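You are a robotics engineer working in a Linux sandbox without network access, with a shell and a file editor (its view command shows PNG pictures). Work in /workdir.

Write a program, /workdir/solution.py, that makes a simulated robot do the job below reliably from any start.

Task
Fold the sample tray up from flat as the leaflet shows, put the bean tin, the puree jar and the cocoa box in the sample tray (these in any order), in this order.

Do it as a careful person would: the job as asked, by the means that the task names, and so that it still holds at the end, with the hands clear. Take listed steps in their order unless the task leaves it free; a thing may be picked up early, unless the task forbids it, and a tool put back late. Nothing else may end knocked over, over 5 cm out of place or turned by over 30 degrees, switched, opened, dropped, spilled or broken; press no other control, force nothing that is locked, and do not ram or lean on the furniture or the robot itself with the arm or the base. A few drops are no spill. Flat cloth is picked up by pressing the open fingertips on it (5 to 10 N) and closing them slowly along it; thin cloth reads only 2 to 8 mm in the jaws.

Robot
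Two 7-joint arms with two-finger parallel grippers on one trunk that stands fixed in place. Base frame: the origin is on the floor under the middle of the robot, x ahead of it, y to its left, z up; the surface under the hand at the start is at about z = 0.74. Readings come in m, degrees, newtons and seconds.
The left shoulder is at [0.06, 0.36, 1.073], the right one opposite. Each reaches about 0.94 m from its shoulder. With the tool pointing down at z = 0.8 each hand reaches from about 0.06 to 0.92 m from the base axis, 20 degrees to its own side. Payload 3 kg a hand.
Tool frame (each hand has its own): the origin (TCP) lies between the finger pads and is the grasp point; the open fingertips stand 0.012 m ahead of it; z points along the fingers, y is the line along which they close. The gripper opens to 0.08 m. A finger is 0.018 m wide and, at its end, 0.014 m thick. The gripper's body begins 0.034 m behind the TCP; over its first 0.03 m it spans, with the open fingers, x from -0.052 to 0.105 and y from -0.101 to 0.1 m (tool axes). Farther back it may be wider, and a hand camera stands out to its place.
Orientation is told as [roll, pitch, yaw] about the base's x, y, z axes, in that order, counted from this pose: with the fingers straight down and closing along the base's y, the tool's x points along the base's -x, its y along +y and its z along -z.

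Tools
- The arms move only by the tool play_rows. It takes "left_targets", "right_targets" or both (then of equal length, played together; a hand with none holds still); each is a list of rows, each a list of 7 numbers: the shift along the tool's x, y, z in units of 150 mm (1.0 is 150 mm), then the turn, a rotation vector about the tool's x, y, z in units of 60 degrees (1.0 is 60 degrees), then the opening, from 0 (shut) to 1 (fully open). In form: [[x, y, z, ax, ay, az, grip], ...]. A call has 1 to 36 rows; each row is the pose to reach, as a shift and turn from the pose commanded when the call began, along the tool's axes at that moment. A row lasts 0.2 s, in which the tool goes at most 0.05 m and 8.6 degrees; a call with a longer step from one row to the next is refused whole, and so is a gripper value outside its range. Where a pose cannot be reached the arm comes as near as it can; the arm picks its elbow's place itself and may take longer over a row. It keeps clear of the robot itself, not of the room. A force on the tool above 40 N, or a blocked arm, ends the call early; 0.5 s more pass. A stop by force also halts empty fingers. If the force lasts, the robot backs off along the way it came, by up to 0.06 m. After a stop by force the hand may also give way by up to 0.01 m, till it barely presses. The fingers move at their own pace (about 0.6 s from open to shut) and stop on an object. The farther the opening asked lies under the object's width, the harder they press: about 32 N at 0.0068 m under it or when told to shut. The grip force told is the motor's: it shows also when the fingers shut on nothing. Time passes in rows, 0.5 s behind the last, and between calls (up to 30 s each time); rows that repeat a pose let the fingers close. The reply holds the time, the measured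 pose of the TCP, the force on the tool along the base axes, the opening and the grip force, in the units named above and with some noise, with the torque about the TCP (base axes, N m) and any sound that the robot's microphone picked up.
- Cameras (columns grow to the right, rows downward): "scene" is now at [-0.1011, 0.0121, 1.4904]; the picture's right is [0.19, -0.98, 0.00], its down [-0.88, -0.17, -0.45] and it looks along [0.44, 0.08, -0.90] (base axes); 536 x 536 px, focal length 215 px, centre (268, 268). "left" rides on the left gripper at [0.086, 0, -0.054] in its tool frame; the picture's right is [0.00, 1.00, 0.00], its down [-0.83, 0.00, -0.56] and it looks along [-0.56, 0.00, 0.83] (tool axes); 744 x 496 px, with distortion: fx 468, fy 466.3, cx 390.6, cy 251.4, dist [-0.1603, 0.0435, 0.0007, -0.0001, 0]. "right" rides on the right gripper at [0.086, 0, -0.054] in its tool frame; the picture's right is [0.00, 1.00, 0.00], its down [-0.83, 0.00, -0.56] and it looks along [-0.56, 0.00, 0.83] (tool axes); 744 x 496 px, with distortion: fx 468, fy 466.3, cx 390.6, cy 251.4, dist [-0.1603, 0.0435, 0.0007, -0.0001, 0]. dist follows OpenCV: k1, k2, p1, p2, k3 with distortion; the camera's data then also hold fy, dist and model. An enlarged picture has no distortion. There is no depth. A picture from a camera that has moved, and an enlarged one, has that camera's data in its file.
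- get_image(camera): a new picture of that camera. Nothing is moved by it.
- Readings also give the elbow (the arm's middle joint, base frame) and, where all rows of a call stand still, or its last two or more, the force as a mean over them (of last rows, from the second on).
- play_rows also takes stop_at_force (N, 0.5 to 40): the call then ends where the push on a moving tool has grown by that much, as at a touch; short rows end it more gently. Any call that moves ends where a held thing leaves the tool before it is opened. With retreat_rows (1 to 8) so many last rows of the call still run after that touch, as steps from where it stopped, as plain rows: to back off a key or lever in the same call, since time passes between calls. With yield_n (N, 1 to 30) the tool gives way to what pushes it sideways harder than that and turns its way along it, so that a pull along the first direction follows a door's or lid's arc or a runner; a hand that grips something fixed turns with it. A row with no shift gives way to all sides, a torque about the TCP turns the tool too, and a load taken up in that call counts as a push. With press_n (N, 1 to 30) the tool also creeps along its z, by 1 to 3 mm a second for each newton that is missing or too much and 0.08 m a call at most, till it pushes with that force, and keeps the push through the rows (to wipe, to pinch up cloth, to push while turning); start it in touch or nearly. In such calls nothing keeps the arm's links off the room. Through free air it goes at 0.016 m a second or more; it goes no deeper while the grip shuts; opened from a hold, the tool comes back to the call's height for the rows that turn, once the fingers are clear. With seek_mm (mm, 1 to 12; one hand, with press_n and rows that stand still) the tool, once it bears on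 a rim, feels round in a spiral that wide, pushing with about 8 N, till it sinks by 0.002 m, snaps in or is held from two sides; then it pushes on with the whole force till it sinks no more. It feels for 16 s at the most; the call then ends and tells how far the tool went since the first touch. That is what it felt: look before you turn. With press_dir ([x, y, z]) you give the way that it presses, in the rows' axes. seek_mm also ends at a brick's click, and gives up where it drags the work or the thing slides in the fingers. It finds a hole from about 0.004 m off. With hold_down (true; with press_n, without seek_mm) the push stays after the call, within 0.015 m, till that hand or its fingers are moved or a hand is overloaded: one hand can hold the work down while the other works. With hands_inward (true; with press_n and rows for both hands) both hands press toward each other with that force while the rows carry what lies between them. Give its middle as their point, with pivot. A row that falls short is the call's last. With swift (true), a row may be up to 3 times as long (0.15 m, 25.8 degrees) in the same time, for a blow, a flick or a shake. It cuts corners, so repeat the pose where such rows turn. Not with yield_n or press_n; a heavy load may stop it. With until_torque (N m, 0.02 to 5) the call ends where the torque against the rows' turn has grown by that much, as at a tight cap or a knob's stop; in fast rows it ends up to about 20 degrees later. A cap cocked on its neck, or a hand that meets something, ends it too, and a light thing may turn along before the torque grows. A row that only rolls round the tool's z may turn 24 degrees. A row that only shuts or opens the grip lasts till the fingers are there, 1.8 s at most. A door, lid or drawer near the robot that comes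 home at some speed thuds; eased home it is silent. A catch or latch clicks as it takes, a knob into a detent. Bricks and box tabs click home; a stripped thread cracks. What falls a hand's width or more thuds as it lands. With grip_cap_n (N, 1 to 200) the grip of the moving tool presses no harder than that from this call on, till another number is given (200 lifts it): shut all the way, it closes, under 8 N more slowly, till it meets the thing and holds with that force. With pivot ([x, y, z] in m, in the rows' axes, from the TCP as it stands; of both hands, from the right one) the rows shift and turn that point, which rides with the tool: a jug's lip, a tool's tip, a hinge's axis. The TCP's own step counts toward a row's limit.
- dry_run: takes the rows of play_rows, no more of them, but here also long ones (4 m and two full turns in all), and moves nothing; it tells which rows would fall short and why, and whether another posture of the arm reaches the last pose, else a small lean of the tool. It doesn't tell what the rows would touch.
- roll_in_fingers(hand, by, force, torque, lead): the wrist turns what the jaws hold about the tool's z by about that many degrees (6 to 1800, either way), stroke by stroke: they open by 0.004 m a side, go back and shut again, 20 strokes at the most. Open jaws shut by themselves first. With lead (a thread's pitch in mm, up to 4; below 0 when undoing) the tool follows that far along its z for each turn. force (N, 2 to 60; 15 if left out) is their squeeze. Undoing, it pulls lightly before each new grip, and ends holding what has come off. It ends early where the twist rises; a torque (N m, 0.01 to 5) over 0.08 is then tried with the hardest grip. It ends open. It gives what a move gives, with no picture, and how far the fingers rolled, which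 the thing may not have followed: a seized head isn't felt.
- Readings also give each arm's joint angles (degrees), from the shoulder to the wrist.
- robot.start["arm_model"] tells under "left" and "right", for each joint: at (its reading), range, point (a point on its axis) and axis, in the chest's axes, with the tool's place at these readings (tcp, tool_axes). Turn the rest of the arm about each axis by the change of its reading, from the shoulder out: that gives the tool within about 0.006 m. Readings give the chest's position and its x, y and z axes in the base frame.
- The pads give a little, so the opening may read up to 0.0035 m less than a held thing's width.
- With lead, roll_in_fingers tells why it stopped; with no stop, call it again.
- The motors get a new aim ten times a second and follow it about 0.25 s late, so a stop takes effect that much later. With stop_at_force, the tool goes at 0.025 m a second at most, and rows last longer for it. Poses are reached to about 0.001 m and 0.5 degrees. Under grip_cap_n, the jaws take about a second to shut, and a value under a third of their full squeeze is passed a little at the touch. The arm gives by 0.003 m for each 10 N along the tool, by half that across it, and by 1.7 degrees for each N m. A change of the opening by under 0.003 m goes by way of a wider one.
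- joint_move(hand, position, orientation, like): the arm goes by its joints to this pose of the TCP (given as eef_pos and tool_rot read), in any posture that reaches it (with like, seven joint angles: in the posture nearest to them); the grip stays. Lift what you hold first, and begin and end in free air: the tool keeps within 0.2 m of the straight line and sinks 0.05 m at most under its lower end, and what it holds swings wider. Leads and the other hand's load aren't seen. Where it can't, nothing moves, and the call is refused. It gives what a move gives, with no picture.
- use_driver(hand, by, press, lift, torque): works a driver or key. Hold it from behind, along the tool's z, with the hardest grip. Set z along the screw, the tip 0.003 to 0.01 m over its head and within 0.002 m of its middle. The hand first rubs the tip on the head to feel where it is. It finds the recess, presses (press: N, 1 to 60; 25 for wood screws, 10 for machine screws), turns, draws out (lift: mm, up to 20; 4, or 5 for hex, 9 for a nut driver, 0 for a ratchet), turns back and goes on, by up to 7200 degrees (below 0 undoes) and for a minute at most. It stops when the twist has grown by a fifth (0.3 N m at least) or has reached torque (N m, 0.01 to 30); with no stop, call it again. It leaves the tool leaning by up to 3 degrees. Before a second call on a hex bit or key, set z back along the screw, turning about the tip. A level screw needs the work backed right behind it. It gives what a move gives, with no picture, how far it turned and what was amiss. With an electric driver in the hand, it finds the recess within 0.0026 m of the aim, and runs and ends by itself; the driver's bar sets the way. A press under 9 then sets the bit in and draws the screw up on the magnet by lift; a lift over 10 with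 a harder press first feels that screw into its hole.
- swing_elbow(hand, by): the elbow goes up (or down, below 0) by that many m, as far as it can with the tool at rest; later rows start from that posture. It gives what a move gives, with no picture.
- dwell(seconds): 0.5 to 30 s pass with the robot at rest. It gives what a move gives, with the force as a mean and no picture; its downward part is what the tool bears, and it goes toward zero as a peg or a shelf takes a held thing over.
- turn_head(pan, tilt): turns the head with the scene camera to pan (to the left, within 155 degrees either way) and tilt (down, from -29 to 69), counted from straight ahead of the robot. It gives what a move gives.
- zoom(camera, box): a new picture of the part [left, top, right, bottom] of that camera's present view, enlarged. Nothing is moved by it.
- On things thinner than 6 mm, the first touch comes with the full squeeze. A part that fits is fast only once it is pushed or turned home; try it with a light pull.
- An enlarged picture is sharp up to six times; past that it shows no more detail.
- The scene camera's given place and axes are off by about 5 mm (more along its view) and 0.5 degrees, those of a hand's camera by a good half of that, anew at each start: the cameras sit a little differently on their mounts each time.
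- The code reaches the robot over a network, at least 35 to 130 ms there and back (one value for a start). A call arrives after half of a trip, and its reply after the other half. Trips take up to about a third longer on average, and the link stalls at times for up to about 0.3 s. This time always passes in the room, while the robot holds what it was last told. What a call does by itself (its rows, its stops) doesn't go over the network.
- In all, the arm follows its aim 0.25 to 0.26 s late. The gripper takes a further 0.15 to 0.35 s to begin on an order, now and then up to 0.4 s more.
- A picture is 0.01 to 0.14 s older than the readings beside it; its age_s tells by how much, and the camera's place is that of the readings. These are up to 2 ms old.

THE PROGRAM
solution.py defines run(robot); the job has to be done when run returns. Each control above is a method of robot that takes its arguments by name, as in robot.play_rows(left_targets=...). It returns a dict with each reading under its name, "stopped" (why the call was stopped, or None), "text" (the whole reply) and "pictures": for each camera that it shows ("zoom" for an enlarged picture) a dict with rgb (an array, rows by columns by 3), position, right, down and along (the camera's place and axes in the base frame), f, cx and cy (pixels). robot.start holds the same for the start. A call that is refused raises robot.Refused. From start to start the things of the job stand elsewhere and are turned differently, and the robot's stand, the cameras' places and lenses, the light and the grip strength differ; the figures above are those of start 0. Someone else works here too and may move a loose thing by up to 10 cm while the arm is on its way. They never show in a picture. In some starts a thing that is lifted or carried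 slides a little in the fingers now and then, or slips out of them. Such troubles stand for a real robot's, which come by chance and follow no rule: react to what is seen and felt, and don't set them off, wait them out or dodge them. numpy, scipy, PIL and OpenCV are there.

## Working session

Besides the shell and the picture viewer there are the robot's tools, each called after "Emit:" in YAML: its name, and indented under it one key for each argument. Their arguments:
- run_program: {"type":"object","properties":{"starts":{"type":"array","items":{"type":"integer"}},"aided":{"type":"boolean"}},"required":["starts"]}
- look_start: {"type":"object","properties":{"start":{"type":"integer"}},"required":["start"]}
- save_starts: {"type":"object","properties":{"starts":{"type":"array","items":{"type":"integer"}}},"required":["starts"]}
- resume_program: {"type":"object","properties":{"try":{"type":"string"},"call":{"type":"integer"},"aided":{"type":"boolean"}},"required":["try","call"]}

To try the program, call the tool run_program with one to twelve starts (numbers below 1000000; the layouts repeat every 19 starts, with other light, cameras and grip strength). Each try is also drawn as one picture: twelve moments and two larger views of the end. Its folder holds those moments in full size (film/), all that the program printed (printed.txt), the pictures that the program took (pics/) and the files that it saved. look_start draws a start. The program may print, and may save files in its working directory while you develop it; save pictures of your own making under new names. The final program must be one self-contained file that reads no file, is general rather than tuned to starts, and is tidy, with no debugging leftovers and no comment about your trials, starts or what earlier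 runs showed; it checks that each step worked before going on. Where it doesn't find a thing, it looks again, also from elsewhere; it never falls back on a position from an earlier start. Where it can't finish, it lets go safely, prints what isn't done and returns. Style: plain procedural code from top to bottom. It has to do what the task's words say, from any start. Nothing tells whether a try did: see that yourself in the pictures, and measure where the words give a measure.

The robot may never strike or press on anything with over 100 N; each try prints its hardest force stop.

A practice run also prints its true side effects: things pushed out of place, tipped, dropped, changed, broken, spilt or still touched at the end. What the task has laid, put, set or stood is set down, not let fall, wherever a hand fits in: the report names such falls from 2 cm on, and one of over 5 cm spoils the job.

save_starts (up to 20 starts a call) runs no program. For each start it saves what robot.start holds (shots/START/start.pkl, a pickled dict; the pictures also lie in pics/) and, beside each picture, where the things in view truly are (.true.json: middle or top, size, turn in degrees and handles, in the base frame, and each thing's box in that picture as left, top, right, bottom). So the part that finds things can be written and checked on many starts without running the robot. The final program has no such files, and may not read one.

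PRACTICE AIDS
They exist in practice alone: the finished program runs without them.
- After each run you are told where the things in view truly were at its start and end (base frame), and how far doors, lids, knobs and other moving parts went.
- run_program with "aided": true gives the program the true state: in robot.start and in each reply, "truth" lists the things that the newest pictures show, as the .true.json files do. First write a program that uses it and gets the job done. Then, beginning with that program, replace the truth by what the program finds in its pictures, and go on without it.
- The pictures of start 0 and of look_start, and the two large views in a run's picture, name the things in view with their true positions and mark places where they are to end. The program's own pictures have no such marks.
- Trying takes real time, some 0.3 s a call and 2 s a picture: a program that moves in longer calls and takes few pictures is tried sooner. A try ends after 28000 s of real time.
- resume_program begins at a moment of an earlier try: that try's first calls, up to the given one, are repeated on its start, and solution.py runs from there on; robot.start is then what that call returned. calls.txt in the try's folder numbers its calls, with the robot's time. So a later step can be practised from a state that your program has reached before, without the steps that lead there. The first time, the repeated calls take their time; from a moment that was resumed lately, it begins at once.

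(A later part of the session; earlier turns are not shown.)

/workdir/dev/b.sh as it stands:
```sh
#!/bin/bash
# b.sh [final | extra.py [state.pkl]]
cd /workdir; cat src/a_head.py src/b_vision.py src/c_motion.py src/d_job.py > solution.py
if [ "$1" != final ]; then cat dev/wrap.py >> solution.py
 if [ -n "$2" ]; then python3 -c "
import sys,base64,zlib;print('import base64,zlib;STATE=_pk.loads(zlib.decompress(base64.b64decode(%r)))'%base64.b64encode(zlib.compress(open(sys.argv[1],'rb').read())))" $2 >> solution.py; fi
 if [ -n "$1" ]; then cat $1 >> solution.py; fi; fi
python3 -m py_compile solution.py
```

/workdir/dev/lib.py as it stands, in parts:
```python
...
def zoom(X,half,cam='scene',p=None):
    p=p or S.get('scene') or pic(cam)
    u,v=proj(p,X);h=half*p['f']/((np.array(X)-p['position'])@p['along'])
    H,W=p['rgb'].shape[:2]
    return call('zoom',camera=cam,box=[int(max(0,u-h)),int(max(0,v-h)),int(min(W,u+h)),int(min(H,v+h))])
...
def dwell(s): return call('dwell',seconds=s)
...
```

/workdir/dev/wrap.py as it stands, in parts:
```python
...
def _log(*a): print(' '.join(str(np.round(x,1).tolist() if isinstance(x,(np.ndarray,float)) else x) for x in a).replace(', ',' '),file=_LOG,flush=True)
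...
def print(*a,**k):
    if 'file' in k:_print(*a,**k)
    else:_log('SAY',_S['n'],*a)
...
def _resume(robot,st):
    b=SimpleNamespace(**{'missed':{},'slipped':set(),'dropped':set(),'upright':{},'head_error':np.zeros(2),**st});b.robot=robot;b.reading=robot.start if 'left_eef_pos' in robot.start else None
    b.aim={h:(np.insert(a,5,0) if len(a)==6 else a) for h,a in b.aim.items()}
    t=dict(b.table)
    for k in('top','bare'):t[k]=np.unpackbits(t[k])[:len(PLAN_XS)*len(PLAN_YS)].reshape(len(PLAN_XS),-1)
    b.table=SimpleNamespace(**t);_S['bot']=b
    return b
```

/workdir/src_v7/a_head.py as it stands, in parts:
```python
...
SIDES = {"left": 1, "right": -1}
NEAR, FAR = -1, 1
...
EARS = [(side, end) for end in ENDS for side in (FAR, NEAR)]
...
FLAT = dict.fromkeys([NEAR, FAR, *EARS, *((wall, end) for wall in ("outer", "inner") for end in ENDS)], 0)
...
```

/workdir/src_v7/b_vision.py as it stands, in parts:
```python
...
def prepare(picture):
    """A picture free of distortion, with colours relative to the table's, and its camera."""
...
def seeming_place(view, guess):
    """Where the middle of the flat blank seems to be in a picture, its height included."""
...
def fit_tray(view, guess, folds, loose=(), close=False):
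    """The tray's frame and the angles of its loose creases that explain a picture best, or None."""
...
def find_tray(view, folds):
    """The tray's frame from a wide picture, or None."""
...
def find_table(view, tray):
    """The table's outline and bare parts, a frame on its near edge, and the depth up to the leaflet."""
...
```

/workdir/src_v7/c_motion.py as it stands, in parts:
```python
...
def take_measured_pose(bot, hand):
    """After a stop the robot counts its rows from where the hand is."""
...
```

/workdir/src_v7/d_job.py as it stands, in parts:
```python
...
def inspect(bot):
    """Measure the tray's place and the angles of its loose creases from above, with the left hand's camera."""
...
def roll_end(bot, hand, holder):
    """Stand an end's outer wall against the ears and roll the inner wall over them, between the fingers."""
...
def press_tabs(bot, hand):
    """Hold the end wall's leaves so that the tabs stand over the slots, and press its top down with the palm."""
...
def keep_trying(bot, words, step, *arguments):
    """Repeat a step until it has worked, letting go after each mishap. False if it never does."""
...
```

View /tmp/a.png

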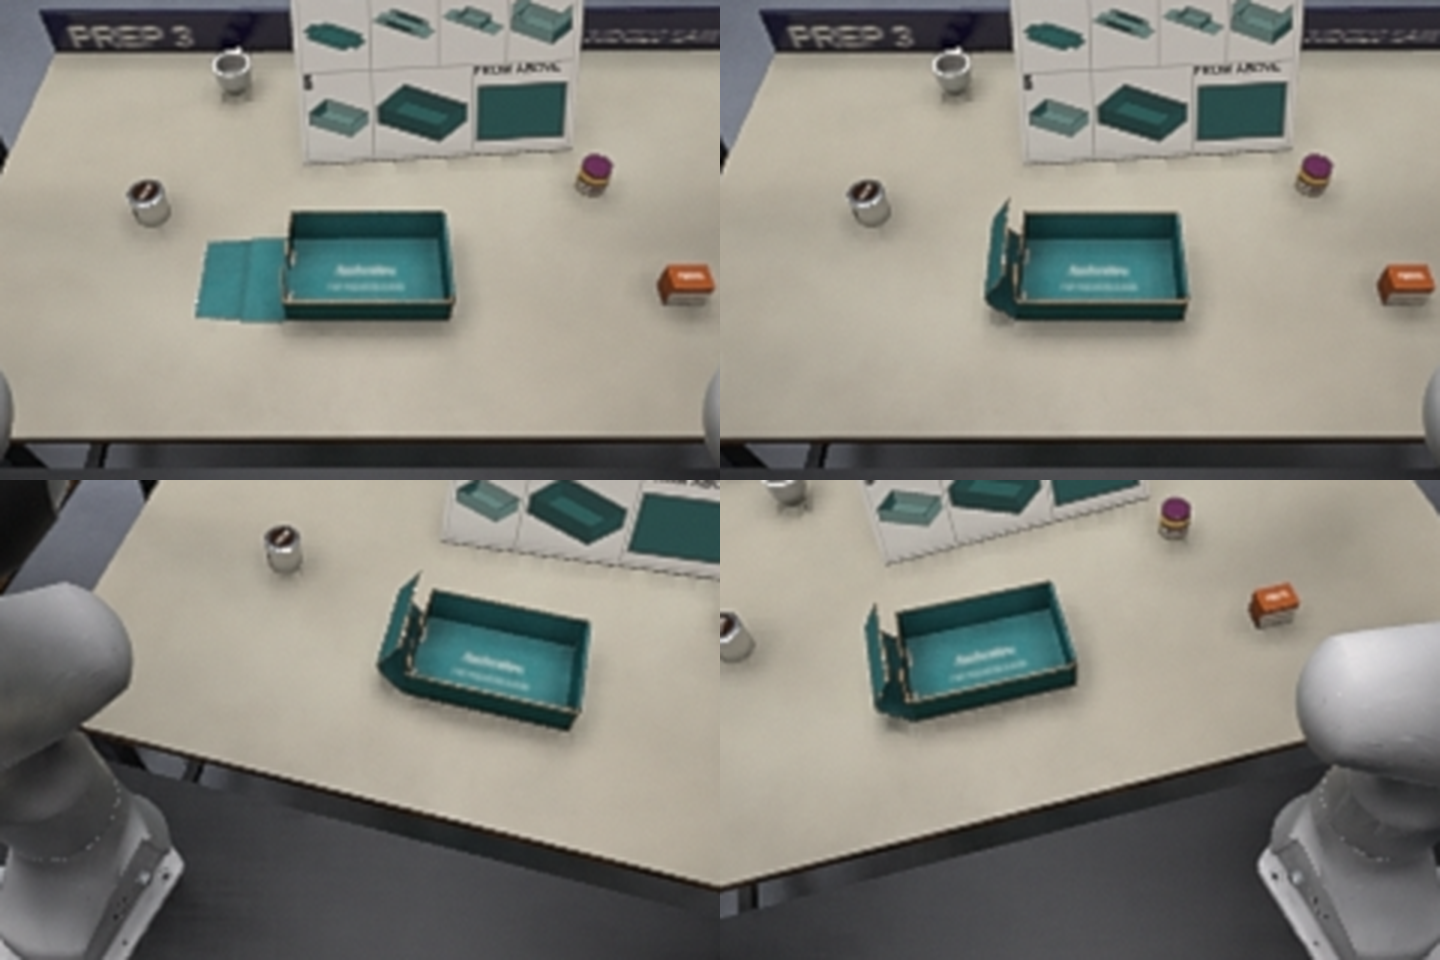

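```bash
cd /workdir; cat dev/wrap.py; cat dev/fits2.py; cat dev/s.sh; cat dev/ed.py; ls runs/074_start3013/pics | grep png | head -70 | tr '\n' ' '; cat runs/074_start3013/pics/670_left.json
```

```text
# ---- dev wrapper
import sys as _sys, pickle as _pk, traceback as _tb, time as _time
_T0=_time.strftime('%H:%M:%S');_LOG=open('log.txt','w');_S={'n':0,'T':{},'bot':None}
def _log(*a): print(' '.join(str(np.round(x,1).tolist() if isinstance(x,(np.ndarray,float)) else x) for x in a).replace(', ',' '),file=_LOG,flush=True)
class _Proxy:
    def __init__(s,r): s._r=r;s.start=r.start;s.Refused=r.Refused
    def __getattr__(s,name):
        def f(**k):
            fr=_sys._getframe(1);st=[]
            while fr and fr.f_code.co_name!='run':
                if 'bot' in fr.f_locals:_S['bot']=fr.f_locals['bot']
                st.append(fr.f_code.co_name);fr=fr.f_back
            b=_S['bot'];r=getattr(s._r,name)(**k);_S['n']+=1;m=[f"#{_S['n']}",'<'.join([x for x in st if x not in('play','look','w')][:2])]
            t=r.get('truth')
            if t:
                for x in (t['things'] if isinstance(t,dict) else t):_S['T'][x['name']]=x
            if name in('play_rows','dwell'):
                o=SimpleNamespace(reading=r,tray=b.tray)
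                for h in SIDES:
                    if h+'_targets' in k or name=='dwell':m+=[h[0],to_frame(b.tray,measured(o,h)[0]),'F',force(o,h),'g%.1f'%finger_gap(o,h)]
                m+=[l.replace('the force on the tool','F').replace('(the readings are from after the stop); the commanded pose is now the measured one','').split('; the commanded pose now')[0][:200] for l in r['text'].split('\n') if not l.startswith(('t:','left_','right_','chest','head','left joints','right joints','stops so far'))]
                m.append('t%.0f'%r['t'])
                m.append('j%.0f,%.0f'%(r['left_joint angles'][2],r['right_joint angles'][2]))
            elif name in('swing_elbow','joint_move'):m+=[name,k['hand'],np.array(r[k['hand']+'_joint angles']),r['stopped']]
            else:m+=[name,k.get('camera','')]
            _log(*m);return r
        return f
def _true():
    T=_S['T']
    if 'sample tray' not in T:return ''
    t=T['sample tray'];sh=lambda n:''.join(w[0] for w in n.split()[2:])
    return 'TRUE '+str([round(t['centre'][0]*1e3),round(t['centre'][1]*1e3),t['yaw']%180-90])+' '+' '.join(f"{sh(n)}={t['now']:.0f}" for n,t in sorted(T.items()) if abs(t.get('now',0))>1.5)
def _after(name,fn):
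    g=globals()[name]
    def w(*a,**k):
        try:r=g(*a,**k)
        except Exception as e:_log('RAISE',name,e);raise
        fn(r,*a);return r
    globals()[name]=w
def _err(n,f):
    t=_S['T'].get(n)
    return n.split()[1]+' '+('NONE' if f is None else str(np.round(f).astype(int).tolist())+('' if not t else ' e%.0f,%.0f'%(f[0]-t['centre'][0]*1e3,f[1]-t['centre'][1]*1e3)+(',%.0f'%wrap(f[2]-t['yaw']+90,180) if n=='cocoa box' else '')+(' TILT%.0f'%t['tilt'] if t['tilt']>3 else '')))
def _save(b): _pk.dump({k:v for k,v in vars(b).items() if k not in('robot','reading','table')}|{'table':b.table and {k:(np.packbits(v>0) if k in('top','bare') else v) for k,v in vars(b.table).items()}},open(f"state{_S['n']}.pkl",'wb'))
_after('survey',lambda r,b:(_log('SURVEY',_S['n'],b.tray,*[_err(n,f) for n,f in b.things.items()],'edge',b.table.edge,float(b.table.depth))))
_after('inspect',lambda r,b,*a:(_log('INSPECT',_S['n'],b.tray,[round(float(b.folds[k])) for k in b.loose],_true()),_save(b)))
_after('grasp',lambda r,b,n,h,*a:_log('GRASP',_S['n'],_err(n,b.things[n]),h,'yaw',float(b.aim[h][3]),'gap',finger_gap(b,h)))
for _n in('slide','drag','crease_long_wall','roll_end','press_tabs','move_thing'):_after(_n,lambda r,*a,_n=_n:_log('DONE',_n,_S['n'],r))
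_after('take_stock',lambda r,b,*a:_log('INSIDE',*[_err(n,f) for n,f in b.packed.items()]))
_print=print
def print(*a,**k):
    if 'file' in k:_print(*a,**k)
    else:_log('SAY',_S['n'],*a)
_run=run
def run(robot):
    try:
        (globals().get('main') or _run)(_Proxy(robot))
    except Exception:_log('CRASH',_tb.format_exc())
    _log('END',_S['n'],'cpu',_time.process_time(),'wall',_time.strftime('%H:%M:%S'),'from',_T0)
def _resume(robot,st):
    b=SimpleNamespace(**{'missed':{},'slipped':set(),'dropped':set(),'upright':{},'head_error':np.zeros(2),**st});b.robot=robot;b.reading=robot.start if 'left_eef_pos' in robot.start else None
    b.aim={h:(np.insert(a,5,0) if len(a)==6 else a) for h,a in b.aim.items()}
    t=dict(b.table)
    for k in('top','bare'):t[k]=np.unpackbits(t[k])[:len(PLAN_XS)*len(PLAN_YS)].reshape(len(PLAN_XS),-1)
    b.table=SimpleNamespace(**t);_S['bot']=b
    return b
import sys,re,os;sys.path.insert(0,'/workdir/dev')
from fits import *
def calib(r):
    L=sorted(glob.glob(r+'/pics/*_left.png'),key=lambda f:int(os.path.basename(f).split('_')[0]))[1:]
    for f in L:
        if abs(json.load(open(f[:-4]+'.json'))['position'][2]-1.05)<0.004:
            v=prepare(load(f));return seeming_place(v,(v.position[0]+50,v.position[1]-15,0))[2]
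def extra():
    out=[];T=dict(FLAT)
    def add(r,ns,loose,true,folds):
        for n in ns:
            f=f'/workdir/runs/{r}/pics/{n}_left.png';p=json.load(open(f[:-4]+'.json'))['position']
            out.append(dict(r='/workdir/runs/'+r,n=n,f=f,guess=np.array([p[0]*1e3+50,p[1]*1e3-15,0]),folds={**FLAT,**folds},loose=loose,peaks=loose,true={**FLAT,**true},frame=None))
    add('065_start1007',(153,163,181,196,208,222,231),[NEAR,FAR],{NEAR:87},{NEAR:86})
    L=[NEAR,FAR,(FAR,-1),(NEAR,-1)]
    add('065_start1008',(332,341,364,375,391,400,416,548),L,dict(zip(L,(88,88,92,87))),{NEAR:88,FAR:88})
    return out
def one2(c):
    v=prepare(load(c['f']));v.position[2]-=c['dz'];loose=[x for x in c['loose'] if x not in EARS or x in c['peaks']]
    return c|{'fit':fit_tray(v,c['guess'],c['folds'],loose,close=True),'loose':loose}
if __name__=='__main__':
    if not os.path.exists('/tmp/cs.pkl'):
        cs=[c for r in sorted(glob.glob('/workdir/runs/055*')+glob.glob('/workdir/runs/062*')) for c in cases(r)[:(12 if r.endswith('51') else 24 if r.endswith('22') else 40)]]+extra()
        dz={r:calib(r) for r in {c['r'] for c in cs}};pickle.dump([c|{'dz':dz[c['r']]} for c in cs],open('/tmp/cs.pkl','wb'))
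    cs=pickle.load(open('/tmp/cs.pkl','rb'));cs=cs[::int(sys.argv[1])] if len(sys.argv)>1 else cs
    res=Pool(2).map(one2,cs,8);err={'wall':[],'ear':[],'outer':[],'inner':[]};bad=[];pickle.dump(res,open('/tmp/res.pkl','wb'))
    for c in res:
        if c['fit'] is None:bad.append(f"{c['r'][-11:]}#{c['n']} NONE");continue
        for k in c['loose']:
            kind='wall' if k in(NEAR,FAR) else 'ear' if k in EARS else k[0];e=c['fit'][1][k]-c['true'][k]
            if kind=='inner' and c['true'][k]>170:continue
            err[kind].append(e)
            if abs(e)>{'wall':6,'ear':7,'outer':11,'inner':22}[kind]:bad.append(f"{c['r'][-11:]}#{c['n']} {k} {c['fit'][1][k]:.0f}/{c['true'][k]:.0f}")
    print(len(res),{k:(len(v),round(float(np.mean(v)),1),round(float(np.std(v)),1)) for k,v in err.items()});print(len(bad),'; '.join(bad[:45]).replace('_start',''))
#!/bin/bash
# s.sh n : brief of the last n runs
cd /workdir; for r in $(ls -d runs/* | tail -${1:-1}); do echo "== $r $(grep -c 'DONE crease_long' $r/log.txt) walls; press $(grep -cE ' insist<(press_tabs|pinch_end)' $r/log.txt); $(grep '^END' $r/log.txt)"; grep -E "^(SAY|CRASH)|its limit|blocked|out of reach|Error|^  File|thud|TILT" $r/log.txt | grep -vE "^RAISE|^SAY.*(its limit|left the tool)" | sed -E 's/ \(the readings.*//; s/F passed its limit at/STOP/; s/Trying to //' | cut -c1-${C:-170} | head -${H:-14}; grep '^INSIDE' $r/log.txt | tail -1;  grep '^INSPECT' $r/log.txt | tail -1 | sed 's/.*TRUE//'; done
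import re
A,B,C,D=['/workdir/src/'+n+'.py' for n in('a_head','b_vision','c_motion','d_job')]
def sub(f,a,b):
    s=open(f).read();assert s.count(a)==1,(s.count(a),f,a);open(f,'w').write(s.replace(a,b))
def fn(f,name,new):
    s=open(f).read();m=re.search(r'^def %s\(.*?(?=^def |^# -----|^[A-Z_]+ = |\Z)'%name,s,re.S|re.M);assert m,name
    open(f,'w').write(s[:m.start()]+(new.strip('\n')+'\n\n\n' if new else '')+s[m.end():])
000_left.png 000_right.png 000_scene.png 006_scene.png 007_zoom.png 008_zoom.png 009_zoom.png 010_scene.png 011_zoom.png 012_zoom.png 013_zoom.png 017_right.png 031_scene.png 032_zoom.png 033_zoom.png 034_zoom.png 038_left.png 051_scene.png 052_zoom.png 053_zoom.png 054_zoom.png 085_scene.png 086_zoom.png 087_zoom.png 088_zoom.png 109_scene.png 110_zoom.png 111_zoom.png 112_zoom.png 113_scene.png 114_zoom.png 115_zoom.png 116_zoom.png 121_left.png 125_left.png 130_left.png 134_left.png 138_right.png 142_right.png 146_right.png 150_scene.png 151_zoom.png 152_zoom.png 153_zoom.png 154_scene.png 155_zoom.png 156_zoom.png 157_zoom.png 161_left.png 201_left.png 206_scene.png 207_zoom.png 208_zoom.png 209_zoom.png 213_left.png 252_scene.png 253_zoom.png 254_zoom.png 255_zoom.png 259_left.png 288_scene.png 289_zoom.png 290_zoom.png 291_zoom.png 309_scene.png 310_zoom.png 311_zoom.png 312_zoom.png 331_scene.png 332_zoom.png {"position": [0.3657, 0.0149, 1.052], "right": [-0.0023, 1.0, 0.0041], "down": [0.9877, 0.0016, 0.1563], "along": [0.1563, 0.0044, -0.9877], "f": 468.0, "cx": 390.6, "cy": 251.4, "fy": 466.3, "dist": [-0.1603, 0.0435, 0.0007, -0.0001, 0], "model": "radial", "age_s": 0.119}
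```

```bash
cd /workdir; cat > dev/mkstate.py <<'E'
import sys,json,pickle,glob
from PIL import Image
exec(open('/workdir/src/a_head.py').read()+open('/workdir/src/b_vision.py').read()+open('/workdir/src/c_motion.py').read())
def load(f):
    p=json.load(open(f[:-4]+'.json'));p['rgb']=np.array(Image.open(f).convert('RGB'));return p
M=np.array([[0,1,0],[-0.829,0,-0.559],[-0.559,0,0.829]])
def build(run,cal,scene,pic,folds,loose,peaks={},ref=None):
    P=lambda n:glob.glob(f'/workdir/runs/{run}/pics/{n:03d}_*.png')[0]
    v=prepare(load(P(ref)));tray=fit_tray(v,np.array([v.position[0]+50,v.position[1]-15,0]),FLAT,close=True)[0]
    rows,places=[],[]
    for n,hand in zip(cal,['left']*3+['right']*3):
        v=prepare(load(P(n)));places.append(seeming_place(v,tray));axes=v.axes.T@M
        rows.append(np.hstack([np.eye(3)[:,:2]]+[axes*(o==hand) for o in SIDES]))
    rows,places=np.vstack(rows),np.hstack(places);val=np.linalg.lstsq(rows,places,rcond=None)[0]
    err=dict(zip(SIDES,val[2:].reshape(2,3)));print('cal',val.round(1),abs(rows@val-places).max())
    w=prepare(load(P(scene)));t=find_tray(w,FLAT);he=t[:2]-val[:2];he=he*(4<np.linalg.norm(he)<30);w.position[:2]-=he;tb=find_table(w,find_tray(w,FLAT))
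    v=prepare(load(P(pic)));v.position-=v.axes.T@M@err['left']
    tray,folds=fit_tray(v,np.array([v.position[0]+50,v.position[1]-15,0]),folds,loose,close=True);print(tray,folds,he,tb.edge,tb.depth)
    return dict(aim={h:np.array([0,0,0,0,0,0,1.]) for h in SIDES},origin={},clicks=0,head=None,tray=tray,folds=folds,loose=loose,peaks=peaks,head_error=he,camera_error=err,things={},missed={},packed={},upright={},slipped=set(),dropped=set(),table={k:(np.packbits(x>0) if k in('top','bare') else x) for k,x in vars(tb).items()})
if __name__=='__main__':
    F={**FLAT,NEAR:88,FAR:88,**dict.fromkeys(EARS,90),('outer',-1):90,('inner',-1):180}
    pickle.dump(build('074_start3013',(125,130,134,138,142,146),113,670,F,[NEAR,FAR,('outer',1),('inner',1)],ref=121),open('/workdir/dev/s3013.pkl','wb'))
    F={**FLAT,NEAR:88,FAR:88}
    pickle.dump(build('074_start3014',(124,127,131,137,141,146),113,364,F,[NEAR,FAR],{NEAR:163,FAR:151},ref=121),open('/workdir/dev/s3014.pkl','wb'))
E
python3 dev/mkstate.py; grep -n get_image runs/074_start3014/calls.txt | sed -n 20,40p | tr '\n' ';'; ls runs/074_start3014/pics | grep -E 'png' | grep -v zoom | sed -n 23,43p | tr '\n' ' '
```

```text
cal [366.9   1.1   0.6   4.7  -4.4   2.3   1.6  -4.3] 0.6266211881203958
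[415.44115763  -9.25540927   0.        ] {-1: np.float64(85.5), 1: np.float64(85.0), (1, -1): 90, (-1, -1): 90, (1, 1): 90, (-1, 1): 90, ('outer', -1): 90, ('outer', 1): np.float64(1.0), ('inner', -1): 180, ('inner', 1): np.float64(0.0)} [10.98839066 -2.45140362] [200.   0.   0.] 432.0
cal [3.653e+02 1.380e+01 1.000e-01 5.000e-01 5.000e+00 1.800e+00 2.500e+00
 2.000e+00] 0.42323704828148223
[ 4.30260176e+02  2.52373996e-02 -2.50000000e-01] {-1: np.float64(89.5), 1: np.float64(88.0), (1, -1): 0, (-1, -1): 0, (1, 1): 0, (-1, 1): 0, ('outer', -1): 0, ('outer', 1): 0, ('inner', -1): 0, ('inner', 1): 0} [ 4.51954735 -6.62633013] [200.   0.   0.] 442.0
166:166 293.9 s get_image;169:169 299.3 s get_image;175:175 307.4 s get_image;206:206 364.7 s get_image;228:228 408.2 s get_image;235:235 418.1 s get_image;249:249 459.3 s get_image;253:253 465.7 s get_image;260:260 474.8 s get_image;289:289 541.3 s get_image;293:293 547.7 s get_image;300:300 556.8 s get_image;312:312 586.8 s get_image;316:316 589.2 s get_image;323:323 598.2 s get_image;346:346 662.0 s get_image;353:353 670.6 s get_image;370:370 705.8 s get_image;377:377 714.5 s get_image;394:394 747.7 s get_image;401:401 756.4 s get_image;196_left.png 199_scene.png 205_left.png 239_scene.png 263_scene.png 270_left.png 286_left.png 290_scene.png 297_left.png 328_left.png 333_scene.png 340_left.png 353_scene.png 357_scene.png 364_left.png 389_scene.png 396_left.png 414_scene.png 421_left.png 439_scene.png 446_left.png 
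```

```bash
cd /workdir; cat > dev/r8.py <<'E'
def main(robot):
    bot=_resume(robot,STATE);bot.reading=robot.dwell(seconds=0.5)
    for h in SIDES:take_measured_pose(bot,h)
    inspect(bot)
    try:
        roll_end(bot,'left','right');press_tabs(bot,'left')
    except Trouble as t:_log('SAY',t)
    robot.zoom(camera='scene',box=[180,200,360,340])
    keep_trying(bot,'clear',clear_hands)
    inspect(bot)
E
dev/b.sh dev/r8.py dev/s3013.pkl
```

```text
(no output)
```

Emit:
resume_program:
  try: "074_start3013"
  call: 618
  aided: true

```text
start 3013: the program ran to its end; ended at 1201 s after 59 calls; force stops 5, the hardest at 40 N; side effects: none; picture: runs/075_start3013/film.png
truly, at the start (base frame, m): sample tray middle [0.428, -0.052, 0.741], turned -68.0 degrees; bean tin middle [0.382, 0.252, 0.765], turned 163.0 degrees; sample tray inside top [0.432, -0.051, 0.742], turned -68.0 degrees; puree jar middle [0.579, -0.343, 0.764], turned -89.0 degrees; cocoa box middle [0.406, -0.348, 0.763], turned -90.0 degrees; sample tray right inner wall middle [0.503, -0.233, 0.741], turned to 0.0 degrees (shut 90.0, open 0.0); sample tray right wall top middle [0.491, -0.205, 0.741], turned to 0.0 degrees (shut 90.0, open 0.0); sample tray right front ear middle [0.393, -0.21, 0.741], turned to 0.0 degrees (shut 90.0, open 0.0); sample tray right outer wall middle [0.48, -0.176, 0.741], turned to 0.0 degrees (shut 90.0, open 0.0); sample tray left outer wall middle [0.377, 0.072, 0.741], turned to 0.0 degrees (shut 90.0, open 0.0); sample tray left wall top middle [0.365, 0.101, 0.741], turned to 0.0 degrees (shut 90.0, open 0.0); sample tray left back ear middle [0.463, 0.106, 0.741], turned to 0.0 degrees (shut 90.0, open 0.0); sample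 tray left inner wall middle [0.353, 0.129, 0.741], turned to 0.0 degrees (shut 90.0, open 0.0); sample tray left front ear middle [0.291, 0.035, 0.741], turned to 0.0 degrees (shut 90.0, open 0.0); sample tray back wall middle [0.516, -0.016, 0.741], turned to 0.0 degrees (shut 90.0, open 0.0); sample tray right back ear middle [0.565, -0.139, 0.741], turned to 0.0 degrees (shut 90.0, open 0.0)
truly, at the end (base frame, m): sample tray middle [0.415, -0.009, 0.741], turned -90.0 degrees; bean tin middle [0.527, 0.3, 0.765], turned 163.0 degrees; sample tray inside top [0.419, -0.009, 0.742], turned -90.0 degrees; puree jar middle [0.579, -0.343, 0.764], turned -89.0 degrees; cocoa box middle [0.388, -0.42, 0.763], turned -90.0 degrees; sample tray left wall top middle [0.414, 0.095, 0.798], turned to 87.4 degrees (shut 90.0, open 0.0); sample tray right wall top middle [0.415, -0.112, 0.798], turned to 87.1 degrees (shut 90.0, open 0.0); sample tray back wall middle [0.483, -0.008, 0.769], turned to 85.1 degrees (shut 90.0, open 0.0); sample tray front wall middle [0.346, -0.009, 0.769], turned to 84.9 degrees (shut 90.0, open 0.0); sample tray left inner wall middle [0.414, 0.092, 0.77], turned to 91.8 degrees (shut 90.0, open 0.0); sample tray left outer wall middle [0.414, 0.097, 0.77], turned to 89.5 degrees (shut 90.0, open 0.0); sample tray left back ear middle [0.453, 0.095, 0.77], turned to 89.5 degrees (shut 90.0, open 0.0); sample tray left front ear middle [0.375, 0.095, 0.771], turned to 89.5 degrees (shut 90.0, open 0.0); sample tray right inner wall middle [0.415, -0.11, 0.77], turned to 92.1 degrees (shut 90.0, open 0.0); sample tray right outer wall middle [0.415, -0.115, 0.77], turned to 89.5 degrees (shut 90.0, open 0.0); sample tray right back ear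 middle [0.454, -0.112, 0.77], turned to 89.5 degrees (shut 90.0, open 0.0)
truly, parts that move: sample tray right inner wall turns from 90 (shut) to 0 (open) degrees: 0 at the start, 0 to 135.5 on the way, 92.1 at the end; sample tray right wall top turns from 90 (shut) to 0 (open) degrees: 0 at the start, 0 to 88.6 on the way, 87.1 at the end; sample tray right front ear turns from 90 (shut) to 0 (open) degrees: 0 at the start, -27.7 to 143.5 on the way, 89.5 at the end; sample tray right outer wall turns from 90 (shut) to 0 (open) degrees: 0 at the start, 0 to 90.5 on the way, 89.5 at the end; sample tray left outer wall turns from 90 (shut) to 0 (open) degrees: 0 at the start, -0.1 to 90.5 on the way, 89.5 at the end; sample tray left wall top turns from 90 (shut) to 0 (open) degrees: 0 at the start, 0 to 88.6 on the way, 87.4 at the end; sample tray left back ear turns from 90 (shut) to 0 (open) degrees: 0 at the start, -14.7 to 148.6 on the way, 89.5 at the end; sample tray left inner wall turns from 90 (shut) to 0 (open) degrees: 0 at the start, -0.1 to 133.2 on the way, 91.8 at the end
```

```bash
cd /workdir; cut -c1-190 runs/075_start3013/log.txt
```

```text
#1 main l [0.1 24.1 214.5] F [0.0 -0.4 0.0] g79.3 r [-16.8 -512.2 319.9] F [-0.5 0.3 -0.6] g80.0 t1091 j30,-9
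#2 travel<look_down l [1.0 14.5 214.3] F [-0.5 -0.7 0.3] g79.3 r [-14.6 -510.3 320.9] F [-0.4 0.8 -0.3] g80.0 t1092 j30,-8
#3 travel<look_down swing_elbow left [10.4 12.7 29.8 118.9 10.8 69.5 35.2] None
#4 travel<look_down l [-0.7 15.2 213.0] F [-0.1 0.1 0.6] g79.3 r [-14.6 -510.4 320.8] F [-1.1 -0.7 0.5] g80.0 t1095 j30,-8
#5 look_down<inspect get_image left
INSPECT 5 [415.9 -9.3 0.0] [86 85 1 0] TRUE [416 -10 0.0] bw=85 fw=85 lbe=88 lfe=84 rbe=90 rfe=90 riw=92 row=90 rwt=87
#6 travel<raise_fresh_end l [-0.1 248.2 119.0] F [0.4 0.8 -0.5] g0.2 r [2.2 -66.9 119.2] F [-0.3 0.0 -0.4] g0.0 t1099 j20,14
#7 travel<raise_fresh_end l [-0.6 248.1 4.6] F [-0.9 0.3 0.8] g0.2 r [2.9 -65.2 21.0] F [0.1 -0.5 -0.5] g0.0 t1101 j4,8
#8 travel<raise_fresh_end r [0.1 -68.4 21.0] F [-0.3 -0.3 0.4] g0.0 t1102 j4,8
#9 touch_down<lift_panel l [0.7 249.0 0.2] F [-0.1 -0.1 0.4] g0.2 stopped in row 10 (left hand): F changed by as much as was asked t1105 j4,8
#10 lift_panel<raise_fresh_end l [-0.2 248.9 1.4] F [0.4 0.4 -0.3] g0.2 t1106 j4,8
#11 hold_tray<lift_panel r [0.6 -68.3 11.7] F [-0.4 -0.5 -0.5] g0.0 stopped in row 11 (right hand): F changed by as much as was asked t1109 j4,8
#12 bear_down<hold_tray r [0.8 -67.7 11.5] F [1.3 -6.2 23.3] g0.0 t1111 j4,8
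#13 lift_panel<raise_fresh_end l [-0.7 242.2 1.3] F [0.3 0.2 -0.7] g0.2 t1112 j4,8
#14 meet_edge<lift_panel l [-0.8 242.3 1.3] F [0.2 0.6 1.4] g0.2 t1114 j4,8
#15 meet_edge<lift_panel l [0.1 242.3 0.5] F [-0.6 -0.3 -0.3] g0.2 t1115 j4,8
#16 meet_edge<lift_panel l [-0.2 241.8 1.2] F [-0.4 0.0 0.4] g0.2 t1116 j4,8
#17 meet_edge<lift_panel l [-0.4 241.4 0.5] F [-0.9 0.3 -0.3] g0.2 t1117 j4,8
#18 meet_edge<lift_panel l [-0.4 241.4 0.6] F [0.2 -0.3 0.1] g0.2 t1118 j4,8
#19 meet_edge<lift_panel l [0.5 240.6 0.5] F [-0.2 0.5 0.2] g0.2 t1120 j4,8
#20 meet_edge<lift_panel l [0.4 240.6 0.4] F [0.2 0.1 2.0] g0.2 t1121 j4,8
#21 meet_edge<lift_panel l [0.3 240.4 0.4] F [0.4 3.0 3.2] g0.2 t1122 j4,8
#22 meet_edge<lift_panel l [0.3 240.4 0.4] F [-0.1 3.8 4.7] g0.2 t1123 j4,8
#23 meet_edge<lift_panel l [-0.4 237.2 0.3] F [0.0 -0.4 0.0] g0.2 t1124 j4,8
#24 meet_edge<lift_panel l [-0.3 237.2 0.4] F [0.1 -0.3 0.1] g0.2 t1126 j4,8
#25 meet_edge<lift_panel l [-0.3 237.2 0.4] F [-0.3 0.0 0.4] g0.2 t1127 j4,8
#26 meet_edge<lift_panel l [-0.2 236.5 0.6] F [0.6 2.4 -0.6] g0.2 t1128 j4,8
#27 meet_edge<lift_panel l [-0.2 236.4 0.7] F [0.2 3.7 -0.6] g0.2 t1129 j4,8
#28 lift_panel<raise_fresh_end l [-0.7 185.1 46.3] F [0.1 0.8 0.5] g0.2 t1136 j15,8
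#29 raise_fresh_end<roll_end l [0.3 142.9 43.3] F [0.7 0.7 1.4] g72.3 t1144 j59,8
#30 raise_fresh_end<roll_end l [-1.1 132.7 43.6] F [0.5 0.1 1.7] g72.2 t1145 j59,8
#31 raise_fresh_end<roll_end l [-1.1 105.7 49.9] F [-0.1 -0.1 1.4] g40.2 t1148 j60,8
#32 roll_end<main l [-2.0 89.9 28.4] F [0.3 0.9 1.3] g40.3 t1151 j40,8
#33 roll_end<main l [-1.5 103.7 21.7] F [0.6 -2.7 -1.1] g18.6 t1153 j-0,8
DONE roll_end 33 None
#34 insist<pinch_end l [-1.3 104.5 21.2] F [1.1 -2.6 -1.1] g16.3 t1155 j-0,8
#35 insist<pinch_end l [-1.3 105.0 20.7] F [0.5 -0.6 0.8] g6.0 t1158 j-1,8
#36 insist<pinch_end l [-1.3 105.7 20.7] F [-1.5 2.1 0.3] g6.0 t1159 j-1,8
#37 insist<press_tabs l [0.3 103.7 16.0] F [-0.6 -0.2 0.9] g10.3 t1161 j-1,8
#38 insist<press_tabs l [-0.1 105.7 16.0] F [-0.1 2.6 0.0] g6.2 t1164 j-1,8
#39 insist<press_tabs l [-0.1 105.7 16.0] F [2.8 3.7 2.8] g6.2 t1166 j-1,8
#40 insist<press_tabs l [-0.1 105.3 15.2] F [-0.7 4.4 6.9] g6.2 t1167 j-1,8
#41 insist<press_tabs l [0.0 105.3 15.1] F [-2.8 3.9 12.3] g6.3 t1169 j-1,8
#42 insist<press_tabs l [0.3 105.2 14.9] F [-1.6 6.0 16.1] g6.4 t1171 j-2,8
#43 insist<press_tabs l [0.5 105.5 14.5] F [-2.4 3.4 19.3] g6.4 t1173 j-2,8
#44 insist<press_tabs l [0.4 105.6 13.2] F [-1.5 6.1 18.2] g6.6 t1174 j-2,8
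#45 insist<press_tabs l [0.5 105.6 12.7] F [-3.4 4.6 25.4] g6.6 heard: click click t1176 j-1,8
#46 insist<press_tabs l [-0.2 105.6 13.1] F [3.2 -0.7 0.2] g6.5 t1178 j-1,8
DONE press_tabs 46 None
#47 main zoom scene
#48 let_go<keep_trying l [-1.1 107.1 12.9] F [0.2 0.3 2.8] g79.5 t1181 j-0,8
#49 let_go<keep_trying l [0.2 105.0 77.2] F [-0.3 0.2 0.0] g79.5 t1182 j-1,8
#50 let_go<keep_trying r [-0.2 -65.3 11.4] F [-1.5 -3.6 22.8] g11.8 t1185 j-1,8
#51 let_go<keep_trying r [-1.8 -67.3 67.5] F [0.3 -0.1 0.1] g11.8 t1186 j-1,13
#52 travel<park l [-13.7 529.7 318.9] F [-0.2 -0.6 -0.9] g79.5 r [-19.2 -507.4 313.1] F [0.1 -0.4 -0.5] g80.0 t1190 j-31,-8
#53 travel<park swing_elbow left [-15.6 -30.5 -8.7 148.5 -5.0 61.8 -20.9] None
#54 travel<park l [-16.8 531.6 319.9] F [0.1 -0.6 0.7] g79.5 r [-19.0 -507.1 313.4] F [-1.0 -0.3 -0.4] g80.0 t1193 j-9,-8
#55 travel<park r [-16.6 -509.5 320.4] F [-1.0 0.6 0.2] g80.0 t1194 j-9,-8
#56 travel<look_down l [-2.6 20.2 214.6] F [0.0 0.7 -0.6] g79.5 r [-16.5 -509.5 320.4] F [0.0 -1.2 -0.3] g80.0 t1198 j29,-8
#57 travel<look_down swing_elbow left [11.1 11.7 29.0 120.0 11.0 69.3 35.1] None
#58 travel<look_down l [0.5 13.4 213.9] F [-0.7 -0.2 0.1] g79.5 r [-16.6 -509.5 320.5] F [-0.1 0.0 0.2] g80.0 t1201 j29,-8
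#59 look_down<inspect get_image left
INSPECT 59 [414.9 -8.5 0.2] [85 85 90 66] TRUE [415 -9 0.0] bw=85 fw=85 lbe=90 lfe=90 liw=92 low=90 lwt=87 rbe=90 rfe=90 riw=92 row=90 rwt=87
END 59 cpu 2.5 wall 04:08:39 from 03:48:08
```

```bash
cd /workdir; ls -la runs/074_start3013/film runs/075_start3013 | cut -c24-; sed -n 575,612p runs/074_start3013/calls.txt | tr '\n' ';' | sed 's/ s play_rows//g'; echo; grep -c . runs/069*/log.txt | head -3; echo; grep -hE "its limit" runs/069*/log.txt runs/070*/log.txt runs/06[2-8]*/log.txt 2>/dev/null | grep '^#' | awk '{print $2}' | sort | uniq -c | sort -rn
```

```text
:

t   4096 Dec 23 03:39 .
t   4096 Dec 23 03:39 ..
t 184214 Jan  1  1970 00_0s.png
t 178697 Jan  1  1970 01_82s.png
t 180893 Jan  1  1970 02_220s.png
t 190486 Jan  1  1970 03_422s.png
t 179297 Jan  1  1970 04_620s.png
t 178984 Jan  1  1970 05_822s.png
t 173620 Jan  1  1970 06_1081s.png
t 183139 Jan  1  1970 07_1167s.png
t 183691 Jan  1  1970 08_1173s.png
t 189070 Jan  1  1970 09_1180s.png
t 183733 Jan  1  1970 10_1187s.png
t 183632 Jan  1  1970 11_1192s.png



ent    4096 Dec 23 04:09 .
ent    4096 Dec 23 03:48 ..
ent   14555 Jan  1  1970 calls.txt
ent    4096 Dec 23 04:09 film
ent 1082609 Jan  1  1970 film.png
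ent    5332 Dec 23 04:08 log.txt
ent    4096 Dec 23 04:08 pics
ent       0 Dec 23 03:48 printed.txt
ent   74128 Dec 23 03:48 solution.py
ent   96553 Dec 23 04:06 state5.pkl
ent   96553 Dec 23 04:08 state59.pkl
575 1026.5;576 1026.6 s get_image;577 1026.9 s zoom;578 1027.0 s zoom;579 1027.0 s zoom;580 1033.1;581 1034.0 s swing_elbow;582 1036.1;583 1037.1;584 1037.2 s get_image;585 1042.2;586 1044.8;587 1047.5;588 1048.8;589 1051.8;590 1054.0;591 1055.4;592 1056.6;593 1057.8;594 1058.9;595 1060.1;596 1061.3;597 1062.5;598 1063.7;599 1064.8;600 1066.0;601 1067.2;602 1068.4;603 1069.5;604 1070.7;605 1071.6;606 1073.8;607 1075.3;608 1079.3;609 1080.7;610 1081.7;611 1081.8 s get_image;612 1082.0 s zoom;

     12 slide<bring_blank
      9 meet_edge<lift_panel
      8 touch_down<lift_panel
      1 travel<crease_ear
      1 lift_panel<crease_long_wall
      1 insist<pinch_end
      1 bear_down<hold_traygrep: runs/069*/log.txt: No such file or directory
```

```bash
cd /workdir; for f in $(grep -lE "meet_edge.*its limit" runs/0[56]*/log.txt); do echo "== $f"; grep -E -B4 "^#[0-9]+ meet_edge.*its limit" $f | cut -c1-125 | sed 's/meet_edge<lift_panel//; s/stopped in//' | head -11; done | head -70
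```

```text
== runs/055_start39/log.txt
#94  r [-139.0 -66.2 0.5] F [0.1 0.1 0.1] g0.0 t160 j18,7
#95  r [-139.0 -66.2 0.6] F [-0.2 -0.5 0.3] g0.0 t161 j18,7
#96  r [-138.0 -65.2 0.7] F [-0.4 0.2 0.1] g0.0 t162 j18,7
#97  r [-137.3 -65.3 0.7] F [0.4 -0.0 -0.9] g0.0 t164 j18,7
#98  r [-137.0 -65.4 0.6] F [0.1 0.5 0.5] g0.0  row 2 (right hand): F passed its limit at 40 N 
== runs/055_start48/log.txt
#98  r [-138.9 -64.7 0.8] F [0.2 0.3 -0.6] g0.0 t178 j2,14
#99  r [-138.9 -64.7 0.8] F [0.0 -0.4 -0.2] g0.0 t179 j2,14
#100  r [-138.3 -64.9 0.3] F [0.4 -0.5 0.0] g0.0 t180 j2,14
#101  r [-137.7 -64.9 0.5] F [0.7 0.4 0.6] g0.0 t182 j2,14
#102  r [-137.4 -65.0 0.6] F [0.3 0.2 0.6] g0.0  row 2 (right hand): F passed its limit at 40 N
== runs/055_start52/log.txt
#154  r [-140.8 -64.1 1.7] F [0.1 0.5 0.5] g0.0 t274 j7,15
#155  r [-141.0 -64.2 0.6] F [0.3 -0.2 0.5] g0.0 t275 j7,15
#156  r [-140.3 -64.1 1.0] F [0.7 0.4 0.2] g0.0 t277 j7,15
#157  r [-140.3 -64.0 1.0] F [0.5 -0.7 -0.5] g0.0 t278 j7,15
#158  r [-138.8 -64.9 0.4] F [0.0 -0.1 -0.2] g7.0  row 2 (right hand): F passed its limit at 40
== runs/057_start42/log.txt
#13  r [-2.5 -240.7 0.8] F [-0.1 -0.5 0.9] g0.0 t605 j19,-1
#14  r [-1.9 -239.8 0.4] F [0.5 -0.4 -0.4] g0.0 t607 j19,-1
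#15  r [-2.4 -238.6 0.5] F [0.7 -0.2 0.3] g0.0 t608 j19,-1
#16  r [-2.5 -238.7 0.5] F [-1.2 -0.4 -0.4] g0.0 t609 j19,-1
#17  r [-1.6 -238.7 0.4] F [0.2 -0.2 -0.2] g8.3  row 2 (right hand): F passed its limit at 40 N
== runs/062_start60/log.txt
#156  r [-136.2 -66.8 1.0] F [0.5 -0.4 -0.2] g0.0 t255 j13,2
#157  r [-135.4 -66.9 0.5] F [-0.4 0.8 0.6] g0.0 t256 j13,2
#158  r [-135.4 -66.9 0.5] F [1.0 -0.3 0.5] g0.0 t257 j13,2
#159  r [-134.6 -66.8 0.5] F [-0.1 -1.0 -0.5] g0.0 t258 j13,2
#160  r [-134.0 -65.6 1.0] F [1.0 1.1 -0.2] g0.0  row 2 (right hand): F passed its limit at 40 
== runs/062_start67/log.txt
#175  r [-141.2 -64.8 0.7] F [-0.3 -0.3 -0.3] g0.1 t295 j3,11
#176  r [-140.5 -64.7 0.8] F [0.4 0.3 0.0] g0.1 t296 j3,11
#177  r [-140.5 -64.7 0.8] F [0.4 -0.1 0.0] g0.1 t297 j3,11
#178  r [-139.4 -63.8 1.0] F [0.2 0.3 1.1] g0.1 t299 j3,12
#179  r [-137.7 -64.1 0.4] F [0.8 -0.4 -0.2] g0.1  row 2 (right hand): F passed its limit at 40
--
#216  r [-131.4 -66.2 0.5] F [-2.6 -0.2 -0.1] g0.0 t352 j4,15
#217  r [-131.0 -66.7 1.0] F [-1.8 0.9 0.5] g0.0 t353 j3,15
#218  r [-130.9 -66.7 0.5] F [-3.2 -2.8 2.4] g0.0 t354 j3,15
#219  r [-130.5 -66.6 0.4] F [-4.7 -4.3 4.8] g0.0 t355 j3,15
#220  r [-129.3 -66.6 0.8] F [-1.1 0.2 -0.1] g0.0  row 2 (left hand): F passed its limit at 40 
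== runs/062_start73/log.txt
#138  r [-139.0 -63.0 0.6] F [0.4 0.6 -0.8] g0.4 t224 j7,0
#139  r [-138.2 -63.1 0.8] F [-1.0 -0.1 -0.3] g0.4 t225 j7,0
#140  r [-137.6 -63.1 0.7] F [-0.9 -0.5 0.2] g0.4 t226 j7,0
#141  r [-136.6 -63.1 0.9] F [-0.0 -0.3 -0.2] g0.4 t228 j7,0
#142  r [-135.6 -63.0 0.2] F [0.9 0.3 0.6] g0.3  row 3 (right hand): F passed its limit at 40 N
--
#419 bear_down<hold_tray r [2.4 -68.3 11.5] F [2.4 -4.4 22.6] g0.0 t823 j4,1
#420 lift_panel<raise_fresh_end l [-0.1 241.0 1.8] F [0.6 -0.4 -1.2] g0.3 t824 j5,1
#421  l [-0.4 241.3 1.0] F [0.1 -0.1 0.1] g0.3 t826 j5,1
#422  l [-0.4 241.4 1.0] F [0.1 -0.1 -0.3] g0.3 t827 j5,1
#423  l [0.0 240.9 0.2] F [-0.1 0.4 0.8] g0.3  row 2 (left hand): F passed its limit at 40 N  t
== runs/067_start1006/log.txt
#300  r [0.4 -242.4 1.5] F [-0.5 0.7 0.0] g0.0 t600 j16,5
#301  r [0.3 -241.4 0.8] F [0.0 -0.4 1.1] g0.0 t601 j16,5
#302  r [0.3 -241.4 0.8] F [-0.3 0.3 -0.1] g0.0 t602 j16,5
#303  r [0.3 -241.4 0.8] F [0.0 -0.1 -0.2] g0.0 t603 j16,5
#304  r [1.0 -241.6 0.5] F [0.3 -3.4 -0.4] g4.0  row 2 (right hand): F passed its limit at 40 N
== runs/067_start1010/log.txt
#453  l [1.0 238.8 0.5] F [-0.2 -0.4 0.7] g0.3 t913 j3,3
#454  l [1.7 237.5 0.7] F [-0.2 0.4 0.8] g0.3 t914 j3,3
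#455  l [1.9 236.7 0.8] F [1.2 -0.7 -0.3] g0.3 t916 j3,3
#456  l [1.8 236.7 0.8] F [-0.5 0.6 0.2] g0.3 t917 j3,3
#457  l [1.9 236.5 0.3] F [-0.6 0.2 0.0] g0.3  row 3 (left hand): F passed its limit at 40 N  t
--
#479 bear_down<hold_tray r [1.3 -67.6 11.4] F [2.9 -2.1 20.7] g0.1 t962 j3,4
#480 lift_panel<raise_fresh_end l [-0.1 242.5 1.1] F [-0.5 -0.9 0.7] g0.0 t963 j3,4
#481  l [-0.3 241.4 1.1] F [0.5 0.4 0.6] g0.0 t965 j3,4
```

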